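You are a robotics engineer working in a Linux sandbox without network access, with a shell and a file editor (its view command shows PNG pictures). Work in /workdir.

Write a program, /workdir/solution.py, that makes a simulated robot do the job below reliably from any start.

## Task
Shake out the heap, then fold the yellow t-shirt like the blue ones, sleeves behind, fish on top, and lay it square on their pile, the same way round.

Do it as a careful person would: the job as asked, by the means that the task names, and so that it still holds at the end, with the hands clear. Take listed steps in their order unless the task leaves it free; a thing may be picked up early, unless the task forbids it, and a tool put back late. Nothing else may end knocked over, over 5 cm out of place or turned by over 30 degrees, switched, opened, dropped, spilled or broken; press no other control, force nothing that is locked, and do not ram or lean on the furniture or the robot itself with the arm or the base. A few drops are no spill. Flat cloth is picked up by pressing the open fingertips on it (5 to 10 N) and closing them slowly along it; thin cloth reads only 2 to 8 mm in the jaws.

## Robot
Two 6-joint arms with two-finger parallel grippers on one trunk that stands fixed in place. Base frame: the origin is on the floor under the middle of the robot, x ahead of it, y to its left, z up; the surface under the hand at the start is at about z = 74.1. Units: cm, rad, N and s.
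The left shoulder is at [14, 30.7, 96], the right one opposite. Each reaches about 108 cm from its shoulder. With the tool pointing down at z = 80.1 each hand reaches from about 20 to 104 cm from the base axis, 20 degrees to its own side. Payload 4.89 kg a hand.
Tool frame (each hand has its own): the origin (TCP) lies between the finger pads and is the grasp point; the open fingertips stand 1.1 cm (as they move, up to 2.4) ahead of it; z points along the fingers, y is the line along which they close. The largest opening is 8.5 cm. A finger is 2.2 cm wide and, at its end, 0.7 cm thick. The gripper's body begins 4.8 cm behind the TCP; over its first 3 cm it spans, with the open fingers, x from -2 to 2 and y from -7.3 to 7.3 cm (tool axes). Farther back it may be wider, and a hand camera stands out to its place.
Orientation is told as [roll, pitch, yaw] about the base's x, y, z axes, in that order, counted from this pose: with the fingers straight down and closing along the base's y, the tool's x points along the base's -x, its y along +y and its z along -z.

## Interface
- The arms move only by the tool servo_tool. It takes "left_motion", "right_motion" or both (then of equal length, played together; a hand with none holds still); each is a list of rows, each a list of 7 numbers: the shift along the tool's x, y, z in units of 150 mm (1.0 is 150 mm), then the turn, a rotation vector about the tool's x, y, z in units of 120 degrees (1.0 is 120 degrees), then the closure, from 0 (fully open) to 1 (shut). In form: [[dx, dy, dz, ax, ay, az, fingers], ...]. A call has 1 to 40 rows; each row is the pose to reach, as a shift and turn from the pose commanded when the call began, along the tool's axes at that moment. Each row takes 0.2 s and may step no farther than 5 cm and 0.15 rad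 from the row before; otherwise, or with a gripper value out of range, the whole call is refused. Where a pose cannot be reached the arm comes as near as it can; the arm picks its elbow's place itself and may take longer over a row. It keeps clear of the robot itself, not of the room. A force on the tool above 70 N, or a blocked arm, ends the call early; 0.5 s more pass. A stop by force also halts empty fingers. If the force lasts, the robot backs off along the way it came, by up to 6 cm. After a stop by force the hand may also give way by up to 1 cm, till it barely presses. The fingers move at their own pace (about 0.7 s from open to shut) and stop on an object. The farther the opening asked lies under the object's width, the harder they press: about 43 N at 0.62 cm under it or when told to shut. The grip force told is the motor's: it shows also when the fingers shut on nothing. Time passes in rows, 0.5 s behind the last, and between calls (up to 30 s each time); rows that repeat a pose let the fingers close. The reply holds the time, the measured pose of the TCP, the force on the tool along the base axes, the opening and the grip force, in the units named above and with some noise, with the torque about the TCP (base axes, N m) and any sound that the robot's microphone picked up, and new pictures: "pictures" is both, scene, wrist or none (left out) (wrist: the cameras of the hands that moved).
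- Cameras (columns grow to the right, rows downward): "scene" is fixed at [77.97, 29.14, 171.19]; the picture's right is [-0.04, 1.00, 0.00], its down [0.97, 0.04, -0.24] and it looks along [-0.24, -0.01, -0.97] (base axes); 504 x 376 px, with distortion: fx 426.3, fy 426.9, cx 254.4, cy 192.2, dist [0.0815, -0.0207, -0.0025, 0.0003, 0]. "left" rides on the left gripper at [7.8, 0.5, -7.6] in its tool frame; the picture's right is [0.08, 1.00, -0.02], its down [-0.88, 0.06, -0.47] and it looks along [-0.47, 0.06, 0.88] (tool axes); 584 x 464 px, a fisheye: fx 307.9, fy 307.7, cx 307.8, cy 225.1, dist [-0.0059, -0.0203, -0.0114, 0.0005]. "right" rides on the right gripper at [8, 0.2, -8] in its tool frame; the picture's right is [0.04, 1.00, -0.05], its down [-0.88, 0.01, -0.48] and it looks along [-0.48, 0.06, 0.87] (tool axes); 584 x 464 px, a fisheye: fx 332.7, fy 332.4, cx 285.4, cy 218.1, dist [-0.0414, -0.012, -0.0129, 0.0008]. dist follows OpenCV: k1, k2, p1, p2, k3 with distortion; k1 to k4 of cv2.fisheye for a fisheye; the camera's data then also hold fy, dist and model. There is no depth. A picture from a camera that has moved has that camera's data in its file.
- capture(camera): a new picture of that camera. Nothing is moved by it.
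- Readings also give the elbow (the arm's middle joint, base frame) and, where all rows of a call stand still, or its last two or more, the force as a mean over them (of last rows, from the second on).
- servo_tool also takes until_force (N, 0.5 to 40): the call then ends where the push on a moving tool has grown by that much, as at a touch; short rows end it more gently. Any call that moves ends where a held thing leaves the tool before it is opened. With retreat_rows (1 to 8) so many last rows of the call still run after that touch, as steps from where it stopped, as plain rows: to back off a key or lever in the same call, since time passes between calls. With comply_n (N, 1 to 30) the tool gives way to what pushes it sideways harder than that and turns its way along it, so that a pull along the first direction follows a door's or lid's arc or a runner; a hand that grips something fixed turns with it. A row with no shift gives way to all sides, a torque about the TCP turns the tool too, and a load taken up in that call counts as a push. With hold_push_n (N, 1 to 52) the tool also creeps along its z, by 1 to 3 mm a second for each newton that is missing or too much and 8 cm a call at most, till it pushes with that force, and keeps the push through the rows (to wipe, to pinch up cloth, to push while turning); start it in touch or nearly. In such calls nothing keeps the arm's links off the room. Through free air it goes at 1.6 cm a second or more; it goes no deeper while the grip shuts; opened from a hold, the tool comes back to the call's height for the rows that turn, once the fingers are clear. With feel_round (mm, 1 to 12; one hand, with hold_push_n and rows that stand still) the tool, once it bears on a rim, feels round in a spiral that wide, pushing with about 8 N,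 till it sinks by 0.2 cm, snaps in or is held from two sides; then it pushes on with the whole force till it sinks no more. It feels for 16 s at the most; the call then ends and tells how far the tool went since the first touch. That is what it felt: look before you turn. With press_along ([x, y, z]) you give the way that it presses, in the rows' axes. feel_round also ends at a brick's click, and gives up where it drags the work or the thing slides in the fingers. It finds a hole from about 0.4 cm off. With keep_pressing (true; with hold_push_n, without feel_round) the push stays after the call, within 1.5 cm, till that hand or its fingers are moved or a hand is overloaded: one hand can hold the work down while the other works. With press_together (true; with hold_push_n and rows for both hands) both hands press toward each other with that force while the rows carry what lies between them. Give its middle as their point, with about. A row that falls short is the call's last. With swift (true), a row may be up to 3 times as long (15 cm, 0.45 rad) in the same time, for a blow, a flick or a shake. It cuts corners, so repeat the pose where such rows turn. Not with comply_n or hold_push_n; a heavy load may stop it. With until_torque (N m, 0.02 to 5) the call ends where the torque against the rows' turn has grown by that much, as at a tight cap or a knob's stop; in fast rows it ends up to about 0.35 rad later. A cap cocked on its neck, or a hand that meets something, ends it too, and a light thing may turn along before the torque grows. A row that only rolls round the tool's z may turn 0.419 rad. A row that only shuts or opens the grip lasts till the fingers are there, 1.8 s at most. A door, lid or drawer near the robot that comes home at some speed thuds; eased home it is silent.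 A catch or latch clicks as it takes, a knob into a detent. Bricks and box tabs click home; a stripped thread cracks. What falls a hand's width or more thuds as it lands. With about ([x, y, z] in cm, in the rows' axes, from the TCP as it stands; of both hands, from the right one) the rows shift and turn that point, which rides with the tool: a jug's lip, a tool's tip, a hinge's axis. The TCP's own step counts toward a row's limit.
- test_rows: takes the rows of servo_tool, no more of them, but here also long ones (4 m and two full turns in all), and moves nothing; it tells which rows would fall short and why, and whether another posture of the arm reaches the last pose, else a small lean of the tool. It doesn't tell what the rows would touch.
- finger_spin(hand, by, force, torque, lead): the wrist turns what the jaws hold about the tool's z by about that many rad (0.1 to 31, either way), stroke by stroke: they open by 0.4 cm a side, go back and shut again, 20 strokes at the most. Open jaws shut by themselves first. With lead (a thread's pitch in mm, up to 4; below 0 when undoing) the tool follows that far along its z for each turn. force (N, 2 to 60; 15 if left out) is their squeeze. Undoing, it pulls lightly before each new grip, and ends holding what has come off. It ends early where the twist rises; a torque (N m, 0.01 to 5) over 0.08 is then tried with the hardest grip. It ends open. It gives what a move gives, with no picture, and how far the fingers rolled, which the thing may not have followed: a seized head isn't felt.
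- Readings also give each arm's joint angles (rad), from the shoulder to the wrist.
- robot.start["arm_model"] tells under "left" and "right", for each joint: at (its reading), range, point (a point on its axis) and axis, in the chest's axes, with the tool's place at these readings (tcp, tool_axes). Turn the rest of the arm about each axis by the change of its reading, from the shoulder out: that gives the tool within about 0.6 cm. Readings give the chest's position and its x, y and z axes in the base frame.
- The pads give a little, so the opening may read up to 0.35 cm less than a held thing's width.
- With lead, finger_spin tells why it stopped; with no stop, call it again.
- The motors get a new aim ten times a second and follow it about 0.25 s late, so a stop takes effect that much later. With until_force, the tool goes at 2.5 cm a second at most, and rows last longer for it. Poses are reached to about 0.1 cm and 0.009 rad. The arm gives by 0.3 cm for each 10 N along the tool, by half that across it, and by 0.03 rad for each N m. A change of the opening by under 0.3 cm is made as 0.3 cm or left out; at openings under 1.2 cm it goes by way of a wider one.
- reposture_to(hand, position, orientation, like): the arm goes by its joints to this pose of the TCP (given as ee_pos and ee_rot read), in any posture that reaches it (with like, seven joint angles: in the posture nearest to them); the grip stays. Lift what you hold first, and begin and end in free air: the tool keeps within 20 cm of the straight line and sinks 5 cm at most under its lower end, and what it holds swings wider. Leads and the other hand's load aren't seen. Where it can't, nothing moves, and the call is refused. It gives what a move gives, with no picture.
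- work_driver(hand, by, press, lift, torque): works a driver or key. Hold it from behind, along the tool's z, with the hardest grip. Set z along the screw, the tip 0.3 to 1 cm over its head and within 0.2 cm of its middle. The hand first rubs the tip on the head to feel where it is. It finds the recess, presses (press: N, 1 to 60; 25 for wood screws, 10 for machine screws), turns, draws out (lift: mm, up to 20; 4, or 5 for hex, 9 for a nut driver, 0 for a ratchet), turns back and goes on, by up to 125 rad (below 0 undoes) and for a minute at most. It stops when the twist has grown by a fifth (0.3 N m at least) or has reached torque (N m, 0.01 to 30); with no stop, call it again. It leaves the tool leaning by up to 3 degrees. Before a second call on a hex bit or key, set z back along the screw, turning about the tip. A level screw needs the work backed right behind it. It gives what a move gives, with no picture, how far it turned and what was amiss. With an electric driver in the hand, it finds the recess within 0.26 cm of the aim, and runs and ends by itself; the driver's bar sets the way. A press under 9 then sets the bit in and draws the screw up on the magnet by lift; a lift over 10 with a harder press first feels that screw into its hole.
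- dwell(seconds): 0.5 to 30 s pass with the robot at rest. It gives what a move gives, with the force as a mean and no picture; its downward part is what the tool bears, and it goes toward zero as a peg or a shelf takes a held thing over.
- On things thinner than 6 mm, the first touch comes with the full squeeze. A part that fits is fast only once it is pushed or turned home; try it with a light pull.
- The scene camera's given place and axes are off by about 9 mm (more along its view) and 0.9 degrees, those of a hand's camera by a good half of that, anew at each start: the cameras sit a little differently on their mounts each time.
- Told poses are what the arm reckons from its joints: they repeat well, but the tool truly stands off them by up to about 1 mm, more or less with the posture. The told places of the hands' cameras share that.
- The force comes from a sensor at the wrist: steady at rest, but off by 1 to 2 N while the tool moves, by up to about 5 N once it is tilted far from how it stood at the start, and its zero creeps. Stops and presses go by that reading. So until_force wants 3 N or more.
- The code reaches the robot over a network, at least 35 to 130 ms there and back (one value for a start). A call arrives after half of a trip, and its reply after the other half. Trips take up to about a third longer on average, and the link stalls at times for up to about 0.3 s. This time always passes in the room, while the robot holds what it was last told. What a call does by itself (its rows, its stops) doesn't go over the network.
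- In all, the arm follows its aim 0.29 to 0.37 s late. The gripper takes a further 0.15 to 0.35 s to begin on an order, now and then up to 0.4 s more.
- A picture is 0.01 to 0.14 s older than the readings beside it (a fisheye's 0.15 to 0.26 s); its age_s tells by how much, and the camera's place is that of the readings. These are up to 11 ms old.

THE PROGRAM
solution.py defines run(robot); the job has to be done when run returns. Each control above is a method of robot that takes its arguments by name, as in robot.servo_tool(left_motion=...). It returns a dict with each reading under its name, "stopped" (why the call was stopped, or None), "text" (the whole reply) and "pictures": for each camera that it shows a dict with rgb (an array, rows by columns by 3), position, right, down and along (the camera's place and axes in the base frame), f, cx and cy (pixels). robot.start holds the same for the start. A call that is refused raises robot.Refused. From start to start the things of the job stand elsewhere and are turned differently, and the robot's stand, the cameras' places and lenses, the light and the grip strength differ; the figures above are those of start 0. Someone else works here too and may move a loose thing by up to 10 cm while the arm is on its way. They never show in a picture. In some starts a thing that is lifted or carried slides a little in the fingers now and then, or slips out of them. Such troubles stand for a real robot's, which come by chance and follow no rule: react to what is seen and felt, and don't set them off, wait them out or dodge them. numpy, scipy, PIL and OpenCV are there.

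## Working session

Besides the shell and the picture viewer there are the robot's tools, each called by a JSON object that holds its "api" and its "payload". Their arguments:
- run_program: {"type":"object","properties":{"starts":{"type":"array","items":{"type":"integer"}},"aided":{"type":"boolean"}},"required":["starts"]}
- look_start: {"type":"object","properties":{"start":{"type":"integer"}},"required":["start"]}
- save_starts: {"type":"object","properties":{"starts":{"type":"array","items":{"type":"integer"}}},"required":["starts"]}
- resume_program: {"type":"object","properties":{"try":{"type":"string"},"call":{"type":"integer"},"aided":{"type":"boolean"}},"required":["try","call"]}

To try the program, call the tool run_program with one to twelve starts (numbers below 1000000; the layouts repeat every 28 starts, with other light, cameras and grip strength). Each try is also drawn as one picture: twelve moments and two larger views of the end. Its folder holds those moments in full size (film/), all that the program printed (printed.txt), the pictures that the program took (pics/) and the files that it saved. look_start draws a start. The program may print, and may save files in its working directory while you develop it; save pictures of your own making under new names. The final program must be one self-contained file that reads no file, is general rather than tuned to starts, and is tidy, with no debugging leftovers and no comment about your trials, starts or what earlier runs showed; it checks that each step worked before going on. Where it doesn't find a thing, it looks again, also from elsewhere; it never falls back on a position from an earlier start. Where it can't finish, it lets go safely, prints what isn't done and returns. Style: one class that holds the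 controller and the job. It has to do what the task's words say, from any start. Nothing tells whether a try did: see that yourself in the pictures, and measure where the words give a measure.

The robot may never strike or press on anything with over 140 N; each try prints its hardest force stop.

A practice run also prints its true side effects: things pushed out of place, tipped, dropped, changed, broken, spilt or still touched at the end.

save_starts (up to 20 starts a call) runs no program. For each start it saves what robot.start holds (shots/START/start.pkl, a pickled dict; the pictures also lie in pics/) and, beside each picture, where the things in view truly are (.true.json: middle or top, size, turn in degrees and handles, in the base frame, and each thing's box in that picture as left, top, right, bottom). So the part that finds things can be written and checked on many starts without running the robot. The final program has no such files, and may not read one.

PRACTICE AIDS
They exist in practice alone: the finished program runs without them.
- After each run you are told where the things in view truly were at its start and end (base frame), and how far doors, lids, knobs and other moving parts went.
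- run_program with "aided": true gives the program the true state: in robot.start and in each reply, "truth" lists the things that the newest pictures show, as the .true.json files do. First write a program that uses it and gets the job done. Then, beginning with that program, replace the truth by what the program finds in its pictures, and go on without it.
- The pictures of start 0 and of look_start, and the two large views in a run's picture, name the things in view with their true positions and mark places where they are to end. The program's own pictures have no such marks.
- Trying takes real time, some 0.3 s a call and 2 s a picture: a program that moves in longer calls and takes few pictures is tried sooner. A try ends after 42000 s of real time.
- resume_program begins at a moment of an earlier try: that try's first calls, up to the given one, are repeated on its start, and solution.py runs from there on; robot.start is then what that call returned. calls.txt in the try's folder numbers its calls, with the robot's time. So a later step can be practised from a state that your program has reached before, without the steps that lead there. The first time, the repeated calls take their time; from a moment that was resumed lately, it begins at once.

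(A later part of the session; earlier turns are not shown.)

View /workdir/v/a.png

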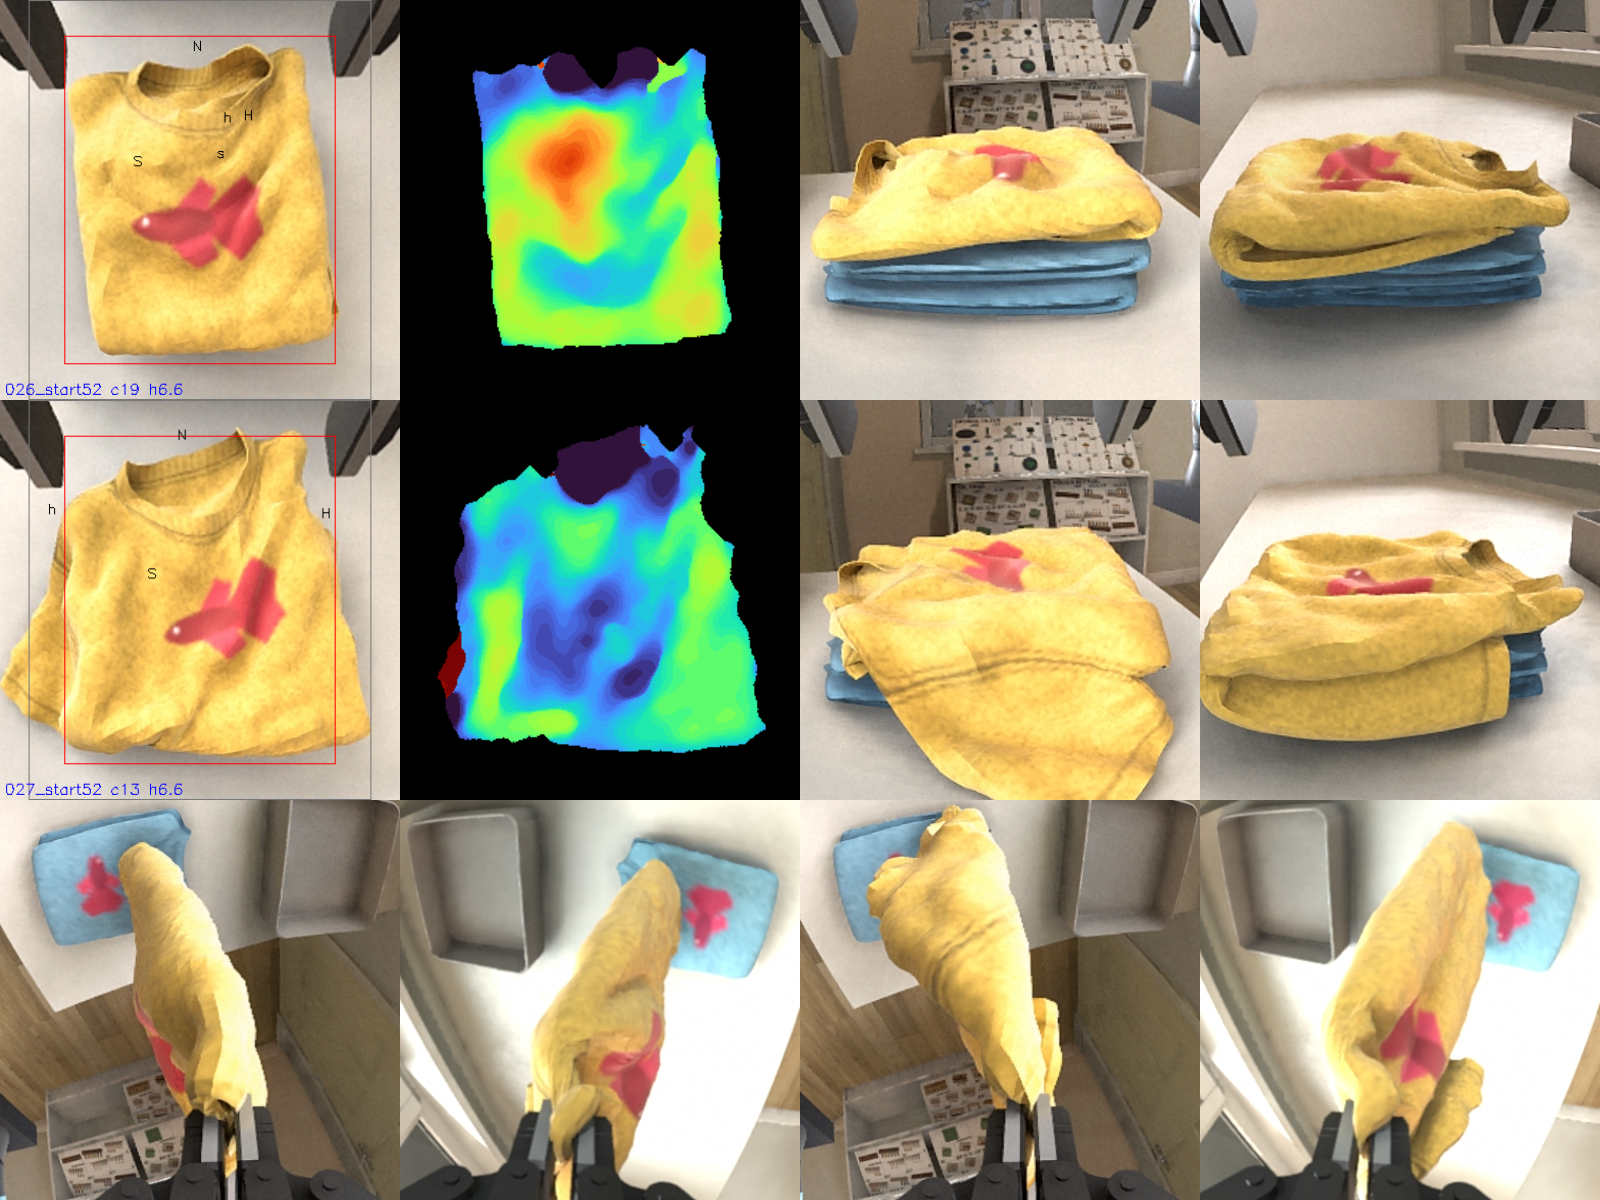

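```bash
cd /workdir && ls && wc -l src/*.py && cat src/a_core.py src/b_survey.py
```

```text
__pycache__
dev
pics
runs
shots
solution.py
src
start0
v
  300 src/a_core.py
  166 src/b_survey.py
  184 src/c_pinch.py
  190 src/d_air.py
  116 src/e_flat.py
  183 src/f_fold.py
    4 src/z_run.py
 1143 total
"""Shakes out the yellow t-shirt, folds it like the blue ones and lays it on their pile.

Lengths are in cm and angles in rad, in the base frame. A hand's pose is the vector
[x, y, z, yaw, lean_x, lean_y, closure]: the fingers point down, turned by yaw, and are then tipped
toward the lean vector by its length.
"""
import cv2
import numpy as np
from scipy import ndimage, optimize
from scipy.spatial import cKDTree
from scipy.spatial.transform import Rotation

LEFT, RIGHT = HANDS = ("left", "right")
SIDE = {LEFT: 1, RIGHT: -1}
UP = np.array([0.0, 0.0, 1.0])
FINGERS_DOWN = np.diag([-1.0, 1.0, -1.0])
FULL_GAP = 8.5
WRIST_TURN = 2.95  # how far a hand can turn either way from the plane of its arm
LOOKING_SWERVES = {LEFT: (-1.7, -1.25, -0.8), RIGHT: (0.5, 0.0, -0.5)}  # sides from which to see a hanging shirt
CELL = 0.2  # side of a cell of the maps of the table
YELLOW = np.array([0.16, 0.6, -0.25])  # the tints of yellow cloth, until those of the shirt have been seen
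LOFT = 0.75  # how far a folded shirt's highest part stands over its print
SPLAY = 0.35  # how far two hands that work side by side lean away from each other

# One half of a t-shirt's outline, from the nape to the hem: across from its middle, and up from its hem.
# It is that of a shirt that folds to FOLDED_LENGTH, and is scaled to what is seen.
NAPE, COLLAR, SHOULDER, SLEEVE_TIP, CUFF, ARMPIT, HEM_CORNER, HEM = HALF_SHIRT = np.array(
    [[0.0, 41.3], [5.4, 42.5], [13.8, 39.0], [23.8, 32.0], [19.1, 24.8], [15.5, 25.4], [15.7, 0.0], [0.0, 0.0]])
FOLDED_LENGTH = 22.2
OPEN_AREA = 1400.0


def unit(vector):
    return np.asarray(vector, float) / (np.linalg.norm(vector) + 1e-12)


def heading(angle):
    return np.array([np.cos(angle), np.sin(angle)])


def bearing(vector):
    return float(np.arctan2(vector[1], vector[0]))


def left_of(vector):
    return np.array([-vector[1], vector[0]])


def wrapped(angle, period=2 * np.pi):
    return (angle + period / 2) % period - period / 2


def distance(a, b):
    return float(np.linalg.norm(np.subtract(a, b)))


def resampled(line, step):
    run = np.concatenate([[0], np.cumsum(np.linalg.norm(np.diff(line, axis=0), axis=1))])
    return np.stack([np.interp(np.arange(0, run[-1], step), run, column) for column in np.transpose(line)], 1)


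def both_sides(half):
    return np.vstack([half[:0:-1] * [-1, 1], half])


def placed(frame, points):
    """Where points of the shirt lie, given its frame [x and y of the hem's middle, bearing of the collar, scale]."""
    up = heading(frame[2])
    return frame[:2] + frame[3] * np.asarray(points) @ [-left_of(up), up]


def unplaced(frame, spots):
    up = heading(frame[2])
    return (spots - frame[:2]) @ np.transpose([-left_of(up), up]) / frame[3]


class ShirtFolder:
    def __init__(self, robot):
        self.robot = robot
        self.reading = robot.start
        self.closure = {hand: 0.0 for hand in HANDS}
        chest = np.array(robot.start["chest position"], float)
        self.base = {hand: chest + robot.start["arm_model"][hand]["point"][0] for hand in HANDS}
        self.table = chest[2] - 22.0  # a working height to look at, until the top has been touched
        self.white = {}
        self.yellow = dict.fromkeys(HANDS, YELLOW)
        self.mount_error = np.zeros(6)
        self.origin = self.ahead = self.side = None
        self.pile = None
        self.obstacles = np.zeros((0, 2))

    # ---------------------------------------------------------------- moving

    @staticmethod
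    def axes(pose):
        tipped = Rotation.from_rotvec(pose[..., [5, 4, 3]] * [1, -1, 0]) * Rotation.from_rotvec(UP * pose[..., 3:4])
        return tipped.as_matrix() @ FINGERS_DOWN

    @staticmethod
    def fingertips(gap):
        """How far the fingertips stand ahead of the TCP at this opening."""
        link = 5.715
        return 2.4 - link * (1 - np.sqrt(1 - (gap / (2 * link) - 0.103) ** 2))

    def pose(self, hand):
        axes = Rotation.from_euler("xyz", self.reading[hand + "_ee_rot"]).as_matrix() @ FINGERS_DOWN
        lean = unit(axes[:2, 2]) * np.arccos(np.clip(-axes[2, 2], -1, 1))
        upright = Rotation.from_rotvec([-lean[1], lean[0], 0.0]).as_matrix() @ axes
        place = np.array(self.reading[hand + "_ee_pos"])
        pan = self.posture(hand, place, lean[None])[0][0]
        return np.array([*place, pan + wrapped(bearing(-upright[:, 0]) - pan), *lean, self.closure[hand]])

    def over(self, spot, height, yaw=0.0, lean=(0.0, 0.0), closure=0.0):
        """The pose at this height over a spot of the table."""
        return np.array([spot[0], spot[1], self.table + height, yaw, lean[0], lean[1], closure])

    def tips_over(self, spot, height, yaw, lean=(0.0, 0.0), gap=0.0):
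        """The pose that has the middle of the fingertips at this height over a spot of the table."""
        pose = self.over(spot, height, yaw, lean, 1 - gap / FULL_GAP)
        pose[:3] -= self.fingertips(gap) * self.axes(pose)[:, 2]
        return pose

    @staticmethod
    def moved(pose, by=(0.0, 0.0), rise=0.0, closure=None):
        pose = pose + [by[0], by[1], rise, 0, 0, 0, 0]
        if closure is not None:
            pose[6] = closure
        return pose

    def gap(self, hand):
        return self.reading[hand + "_finger_gap"]

    def holds(self, hand):
        return self.closure[hand] == 1 and self.gap(hand) > 0.05

    def outward(self, hand, spot):
        return unit(np.asarray(spot)[:2] - self.base[hand][:2])

    def posture(self, hand, place, leans):
        """With the TCP at this place, for each of the leans: the arm's bearing, and how much farther it could stretch."""
        tilt = np.linalg.norm(leans, axis=1, keepdims=True) + 1e-9
        fingers = np.hstack([leans * np.sin(tilt) / tilt, -np.cos(tilt)])
        wrist = place - 24.2 * fingers - self.base[hand]
        offset = 13.4 if hand == LEFT else -13.4
        radius = np.maximum(np.hypot(wrist[:, 0], wrist[:, 1]), 14.0)
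        pan = np.arctan2(wrist[:, 1], wrist[:, 0]) + np.arcsin(offset / radius)
        normal = np.stack([-np.sin(pan), np.cos(pan), 0 * pan], 1)
        link = np.cross(fingers, normal)
        link *= 10.0 / np.linalg.norm(link, axis=1, keepdims=True)
        return pan, 80.8 - np.linalg.norm(wrist - link + offset * normal, axis=1)

    def within_reach(self, hand, pose, most=1.0):
        """The pose leaned outward and turned back just enough to be reached, and the reach that is then to spare."""
        leans = pose[4:6] + np.arange(0, most + 0.004, 0.008)[:, None] * (1.3 * self.outward(hand, pose) - pose[4:6])
        pans, spare = self.posture(hand, pose[:3], leans)
        best = int(np.argmax(np.minimum(spare, 0)))
        yaw = np.clip(pose[3], pans[best] - WRIST_TURN, pans[best] + WRIST_TURN)
        return np.array([*pose[:3], yaw, *leans[best], pose[6]]), spare[best]

    def path(self, ways, pace, turn):
        """Rows of poses through the waypoints, in step for all hands that move."""
        rows = {hand: [] for hand in ways}
        last = {hand: self.pose(hand) for hand in ways}
        shares = np.linspace(0, 1, 25)
        count = len(next(iter(ways.values())))
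        for leg, step in enumerate(np.broadcast_to(pace, count)):
            lines, cost = {}, np.full(len(shares) - 1, 1e-6)
            for hand in ways:
                goal = ways[hand][leg]
                lines[hand] = np.array([self.within_reach(hand, last[hand] + share * (goal - last[hand]))[0]
                                        for share in shares])
                change = np.diff(lines[hand], axis=0)
                turns = Rotation.from_matrix(self.axes(lines[hand]))
                turning = (turns[:-1].inv() * turns[1:]).magnitude()
                cost = np.max([cost, np.linalg.norm(change[:, :3], axis=1) / step, turning / turn], axis=0)
                last[hand] = goal
            total = np.concatenate([[0], np.cumsum(cost)])
            marks = np.linspace(0, total[-1], int(np.ceil(total[-1])) + 1)[1:]
            for hand, line in lines.items():
                rows[hand] += list(np.stack([np.interp(marks, total, column) for column in line.T], 1))
        return rows

    def move(self, ways, pace=4.6, swift=False, **options):
        """Takes the hands through their waypoints; tells whether they got to the end."""
        ways = {hand: np.atleast_2d(way) for hand, way in ways.items()}
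        rows = self.path(ways, pace, 0.4 if swift else 0.135)
        for first in range(0, len(next(iter(rows.values()))), 40):
            motions = {}
            for hand, poses in rows.items():
                start = self.pose(hand)
                into_tool = self.axes(start).T
                motions[hand + "_motion"] = [
                    [*(into_tool @ (pose[:3] - start[:3]) / 15).tolist(),
                     *(Rotation.from_matrix(into_tool @ self.axes(pose)).as_rotvec(degrees=True) / 120).tolist(),
                     float(np.clip(round(pose[6], 4), 0, 1))]
                    for pose in poses[first:first + 40]]
                self.closure[hand] = motions[hand + "_motion"][-1][6]
            self.reading = self.robot.servo_tool(**motions, **options, **({"swift": True} if swift else {}))
            if self.reading["stopped"] or any(distance(self.pose(hand)[:3], poses[first:first + 40][-1][:3]) > 1.5
                                              for hand, poses in rows.items()):
                return False
        return True

    def set_jaws(self, hand, closure):
        self.closure[hand] = closure
        self.reading = self.robot.servo_tool(**{hand + "_motion": [[0.0] * 6 + [closure]]})

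    # ---------------------------------------------------------------- seeing

    def picture(self, hand):
        """A picture of a hand's camera, with the tool's axes at that moment."""
        reply = self.robot.capture(camera=hand)
        return dict(reply["pictures"][hand], hand=hand, tool=self.axes(self.pose(hand)))

    def project(self, picture, points, mount_error=None):
        """Column and row at which a hand's fisheye shows the points, and whether it shows them."""
        if mount_error is None:
            mount_error = self.mount_error * (picture["hand"] == LEFT)
        twist = Rotation.from_rotvec(picture["tool"] @ mount_error[3:]).as_matrix()
        camera = twist @ np.stack([picture["right"], picture["down"], picture["along"]], 1)
        local = (points - picture["position"] - picture["tool"] @ mount_error[:3]) @ camera
        radius = np.hypot(local[..., 0], local[..., 1]) + 1e-9
        angle = np.arctan2(radius, local[..., 2])
        scale = angle * np.polyval([*picture["dist"][::-1], 1.0], angle * angle) / radius
        column = picture["cx"] + picture["f"] * scale * local[..., 0]
        row = picture["cy"] + picture["fy"] * scale * local[..., 1]
        rows, columns = picture["rgb"].shape[:2]
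        return column, row, (angle < 1.0) & (column >= 0) & (column <= columns - 1) & (row >= 0) & (row <= rows - 1)

    def tints(self, picture):
        """Per pixel: red over green, green over blue and brightness, as logarithms against the table's colour.

        A fourth value is above zero for the yellow shirt's colour, which pales where the light falls on it.
        """
        colours = cv2.GaussianBlur(picture["rgb"].astype(np.float32), (0, 0), 0.7) / self.white[picture["hand"]]
        red, green, blue = np.moveaxis(np.log(colours + 0.03), 2, 0)
        warmth, depth, brightness = self.yellow[picture["hand"]]
        likeness = np.min([(green - blue) / depth - np.interp(green - brightness, [-0.7, 0.0, 0.4], [0.62, 0.55, 0.25]),
                           (green - blue) * (warmth / depth + 0.3) - (red - green), red - green + 0.1], axis=0)
        return np.dstack([red - green, green - blue, green, np.sign(likeness)]).astype(np.float32)

    @staticmethod
    def is_yellow(tints):
        return tints[..., 3] > 0

    @staticmethod
    def is_red(tints):
        return (tints[..., 0] > 0.4) & (tints[..., 0] - tints[..., 1] > 0.3)

    @staticmethod
    def is_blue(tints):
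        return tints[..., 0] + tints[..., 1] < -0.24

    @staticmethod
    def largest(mask):
        labels, count = ndimage.label(mask)
        return labels == 1 + np.argmax(np.bincount(labels.ravel())[1:]) if count else mask

    @staticmethod
    def outline_of(mask, spots):
        """The clockwise edge of a patch of cells."""
        contours, _ = cv2.findContours(mask.astype(np.uint8), cv2.RETR_EXTERNAL, cv2.CHAIN_APPROX_NONE)
        cells = max(contours, key=len)[:, 0]
        outline = resampled(ndimage.gaussian_filter1d(spots[cells[:, 1], cells[:, 0]], 1.5, axis=0, mode="wrap"), 0.4)
        return outline[::-1] if cv2.contourArea(outline.astype(np.float32), True) > 0 else outline

    def top_view(self, picture, middle, half, height, cell=CELL):
        """The picture's tints on a level plane: the cells' places, their tints, and which cells are in view."""
        steps = np.arange(-half, half, cell)
        spots = np.stack(np.meshgrid(middle[0] + steps, middle[1] + steps, indexing="ij"), -1)
        column, row, seen = self.project(picture, np.dstack([spots, np.full(spots.shape[:2], self.table + height)]))
        tints = cv2.remap(self.tints(picture), column.astype(np.float32), row.astype(np.float32), cv2.INTER_LINEAR)
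        return spots, tints * seen[..., None], seen

    def spot(self, depth, offset):
        """The spot that lies so deep behind the table's near edge and so far left of the right arm's foot."""
        return self.origin + depth * self.ahead + offset * self.side

    def depth(self, spots):
        return (spots - self.origin) @ self.ahead

    def offset(self, spots):
        return (spots - self.origin) @ self.side

    def viewpoint(self, hand, spot, height, yaw=0.0):
        """A pose from which the hand's camera sees the spot from above, clear of the fingers."""
        pose = self.over(spot + 3 * heading(yaw), height, yaw, -0.2 * heading(yaw))
        while self.within_reach(hand, pose, most=0.1)[1] < 0:
            pose = self.moved(pose, -self.outward(hand, pose), -0.3)
        return pose

    def rest_pose(self):
        """Where the right hand waits, out of the left one's way."""
        return self.over(self.base[RIGHT][:2] + [42.0, -8.0], 32.0, 0.4)

    def look_from(self, hand, pose, **others):
        ways = {name: [goal] * 3 for name, goal in {hand: pose, **others}.items()}
        self.move(ways)
        return self.picture(hand)

    # ---------------------------------------------------------------- the table and the pile

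    def survey(self):
        """Finds the table's colour, near edge and height, and the pile."""
        spots = {LEFT: self.base[LEFT][:2] + [54.0, 0.0], RIGHT: self.base[RIGHT][:2] + [52.0, 38.0]}
        self.move({hand: [self.viewpoint(hand, spots[hand], 42.0)] * 3 for hand in HANDS})
        pictures = {hand: self.picture(hand) for hand in HANDS}
        for hand in HANDS:
            self.white[hand] = self.table_colour(pictures[hand], spots[hand] + [8.0, 8.0])
        self.find_edge(pictures.values())
        self.move({RIGHT: self.rest_pose()})
        self.table = self.touch(self.bare_spot(pictures[LEFT]), 5.5)
        self.find_edge(pictures.values())
        self.yellow = {hand: self.shirt_colour(pictures[hand]) for hand in HANDS}
        self.note("yellow", self.yellow)
        for picture in (pictures[RIGHT], pictures[LEFT], None):
            self.pile = self.pile_in(picture or self.picture(RIGHT), self.spot(30.0, 45.0), 45.0, 4.0)
            if self.pile:
                break
        else:
            raise RuntimeError("the pile of blue t-shirts was not found")
        self.locate_pile()
        self.pile["height"] = self.touch(self.pile["centre"], 8.5) - self.table + LOFT / 2
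        self.note("touch", self.pile["height"])
        self.calibrate()
        self.locate_pile()
        self.find_obstacles()

    def table_colour(self, picture, middle):
        steps = np.arange(-18.0, 18.0)
        points = np.stack(np.meshgrid(middle[0] + steps, middle[1] + steps, [self.table]), -1).reshape(-1, 3)
        column, row, seen = self.project(picture, points)
        colours = picture["rgb"][row[seen].astype(int), column[seen].astype(int)].astype(float)
        palest = colours.min(1)
        pale = colours[palest >= np.percentile(palest, 60)]
        unclipped = pale[pale.max(1) < 252]
        return np.median(unclipped if len(unclipped) > 40 else pale, axis=0)

    def shirt_colour(self, picture):
        """The tints of the yellowest patch on the table."""
        spots, tints, _ = self.top_view(picture, self.spot(30.0, 60.0), 45.0, 2.0, 0.5)
        on_table = (self.depth(spots) > 2) & (tints[..., 2] > -1.3)
        yellowness = ndimage.median_filter((tints[..., 1] - np.abs(tints[..., 0])) * on_table, 11)
        labels, _ = ndimage.label(yellowness > 0.65 * yellowness.max())
        patch = labels == labels.flat[np.argmax(yellowness)]
        return np.median(tints[patch], axis=0)[:3] if yellowness.max() > 0.2 else YELLOW

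    def find_edge(self, pictures):
        """The table's near edge is the line with the clearest step from dark floor to pale top."""
        slants = np.radians(np.arange(-30, 30.1, 0.5))
        depths = np.arange(20.0, 66.0, 0.25)
        score = 0
        for picture in pictures:
            paleness = np.log(cv2.GaussianBlur(picture["rgb"].min(2).astype(np.float32), (0, 0), 1) + 10)
            y = picture["position"][1] + np.arange(-30.0, 30.0)
            x = depths[None, :, None] - np.tan(slants)[:, None, None] * (y - 25.0)
            column, row, seen = self.project(picture, np.stack(np.broadcast_arrays(x, y, self.table), -1))
            level = ndimage.map_coordinates(paleness, [row, column], order=1)
            score = score + (np.clip(level[:, 4:] - level[:, :-4], -0.4, 0.4) * (seen[:, 4:] & seen[:, :-4])).sum(2)
        slant, depth = np.unravel_index(np.argmax(score), score.shape)
        self.ahead = heading(slants[slant])
        self.side = left_of(self.ahead)
        on_edge = np.array([depths[depth + 2], 25.0])
        self.origin = on_edge + self.side * ((self.base[RIGHT][:2] - on_edge) @ self.side)

    def bare_spot(self, picture):
        spots, tints, seen = self.top_view(picture, self.spot(20.0, self.offset(self.base[LEFT][:2])), 32.0, 0.0, 0.5)
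        bare = seen & (np.abs(tints[..., :2]).max(2) < 0.2) & (tints[..., 2] > -0.7) & (self.depth(spots) > 0)
        room = ndimage.distance_transform_edt(np.pad(ndimage.binary_closing(bare), 1))[1:-1, 1:-1]
        return spots[np.unravel_index(np.argmax(room), room.shape)]

    def touch(self, spot, height):
        """Lowers the left fingertips from this height until they touch, and tells at which z they did."""
        low = self.within_reach(LEFT, self.over(spot, height, closure=0.5))[0]
        self.move({LEFT: [self.moved(low, rise=14.0), low]})
        self.move({LEFT: self.moved(low, rise=-5.9)}, pace=0.15, until_force=5)
        if not self.reading["stopped"]:
            raise RuntimeError("the height of the table or the pile could not be felt")
        felt = self.pose(LEFT)[2] - self.fingertips(self.gap(LEFT)) - 0.05
        self.move({LEFT: self.moved(self.pose(LEFT), rise=20.0)})
        return felt

    def pile_in(self, picture, middle, half, height):
        """The top blue shirt as the picture shows it, or None."""
        spots, tints, _ = self.top_view(picture, middle, half, height - LOFT - 0.7)
        blue = ndimage.binary_opening(self.is_blue(tints) & (tints[..., 2] > -1.3), iterations=2)
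        shirt = ndimage.binary_fill_holes(self.largest(blue & (self.depth(spots) > -3)))
        fish = self.largest(self.is_red(tints) & shirt)
        if shirt.sum() * CELL ** 2 < 200 or fish.sum() * CELL ** 2 < 10:
            return None
        centre, _, angle = cv2.minAreaRect(spots[shirt].astype(np.float32))
        along = max((heading(np.radians(angle + quarter)) for quarter in (0, 90)),
                    key=lambda direction: np.ptp(spots[shirt] @ direction))
        redness = np.clip(tints[..., 0], 0, 0.5) * ndimage.binary_dilation(fish, iterations=4)
        return dict(centre=np.array(centre), along=along * np.sign(along @ self.ahead), height=height,
                    length=np.ptp(spots[shirt] @ along), width=np.ptp(spots[shirt] @ left_of(along)),
                    fish=np.tensordot(redness, spots, 2) / redness.sum(), print=fish.sum(),
                    outline=self.outline_of(shirt, spots))

    def calibrate(self):
        """Sights the pile's fish from several sides, to learn how the left camera really sits."""
        face = self.pile["height"] - LOFT
        for _ in range(3):
            sightings = []
            for yaw, height in ((0.0, 36.0), (-1.6, 30.0), (-1.6, 17.0), (0.0, 17.0), (1.6, 17.0), (1.6, 30.0)):
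                picture = self.look_from(LEFT, self.viewpoint(LEFT, self.pile["fish"], height, yaw))
                spots, tints, _ = self.top_view(picture, self.pile["fish"], 18.0, face, 0.1)
                fish = ndimage.binary_dilation(self.largest(self.is_red(tints)), iterations=8)
                rim = ndimage.binary_dilation(fish, iterations=8) & ~fish
                if fish.sum() > 1500 and self.is_blue(tints)[rim].mean() > 0.85:
                    redness = np.clip(tints[..., 0], 0, 0.5) * fish
                    self.pile["fish"] = np.tensordot(redness, spots, 2) / redness.sum()
                    place = np.array([*self.pile["fish"], self.table + face])
                    sightings.append((picture, np.array(self.project(picture, place)[:2])))
            if len(sightings) < 3:
                continue

            def misfit(guess):
                errors = [np.array(self.project(picture, np.append(guess[:2], place[2]), guess[2:])[:2]) - pixel
                          for picture, pixel in sightings]
                return np.concatenate([*errors, 0.4 * guess[2:] / [0.4, 0.4, 0.8, 0.006, 0.006, 0.006]])

            fit = optimize.least_squares(misfit, [*place[:2], *np.zeros(6)], x_scale=[1] * 5 + [0.02] * 3)
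            self.note("calib", len(sightings), fit.x.round(3).tolist(), np.abs(fit.fun).max())
            if np.abs(fit.fun).max() < 3.0:
                self.mount_error = fit.x[2:]
                return

    def locate_pile(self):
        for height, yaw in ((36.0, 0.0), (44.0, -0.6), (44.0, 0.6)):
            picture = self.look_from(LEFT, self.viewpoint(LEFT, self.pile["fish"], height, yaw), right=self.rest_pose())
            pile = self.pile_in(picture, self.pile["fish"], 32.0, self.pile["height"])
            if pile:
                self.pile = pile
                self.note("pile", {k: np.round(v, 2).tolist() for k, v in self.pile.items() if k != "outline"})
                return
        raise RuntimeError("the pile of blue t-shirts was not found")

    def find_obstacles(self):
        """Notes the edges of what else stands at the back of the table."""
        middle = self.spot(48.0, self.pile_border() + 12.0)
        picture = self.look_from(LEFT, self.viewpoint(LEFT, middle, 44.0, bearing(self.ahead)))
        spots, tints, seen = self.top_view(picture, middle, 30.0, 0.0, 0.5)
        shirts = ndimage.binary_dilation(self.is_yellow(tints) | self.is_blue(tints) | ~seen, iterations=9)
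        edges = ndimage.gaussian_gradient_magnitude(tints[..., 2], 1.0) > 0.055
        self.obstacles = spots[edges & ~shirts & (np.abs(self.depth(spots) - 50.0) < 15.0)]

    def on_pile(self, spots):
        """Spots as seen from the pile's middle: to its left, and toward its collar."""
        return (spots - self.pile["centre"]) @ np.transpose([left_of(self.pile["along"]), self.pile["along"]])

    def off_pile(self, spots):
        """How far the spots lie outside the pile."""
        beyond = np.abs(self.on_pile(spots)) - [self.pile["width"] / 2, self.pile["length"] / 2]
        return np.linalg.norm(np.maximum(beyond, 0), axis=-1)

    def ground(self, spot, margin=0.0):
        """The height of what lies under a spot: the pile's or none."""
        return self.pile["height"] * (self.off_pile(np.asarray(spot)[:2]) <= margin)

    def pile_border(self):
        """The offset at which the free part of the table begins."""
        pile = self.pile
        return self.offset(pile["centre"]) + 0.5 * (
            pile["length"] * abs(pile["along"] @ self.side) + pile["width"] * abs(pile["along"] @ self.ahead))
```

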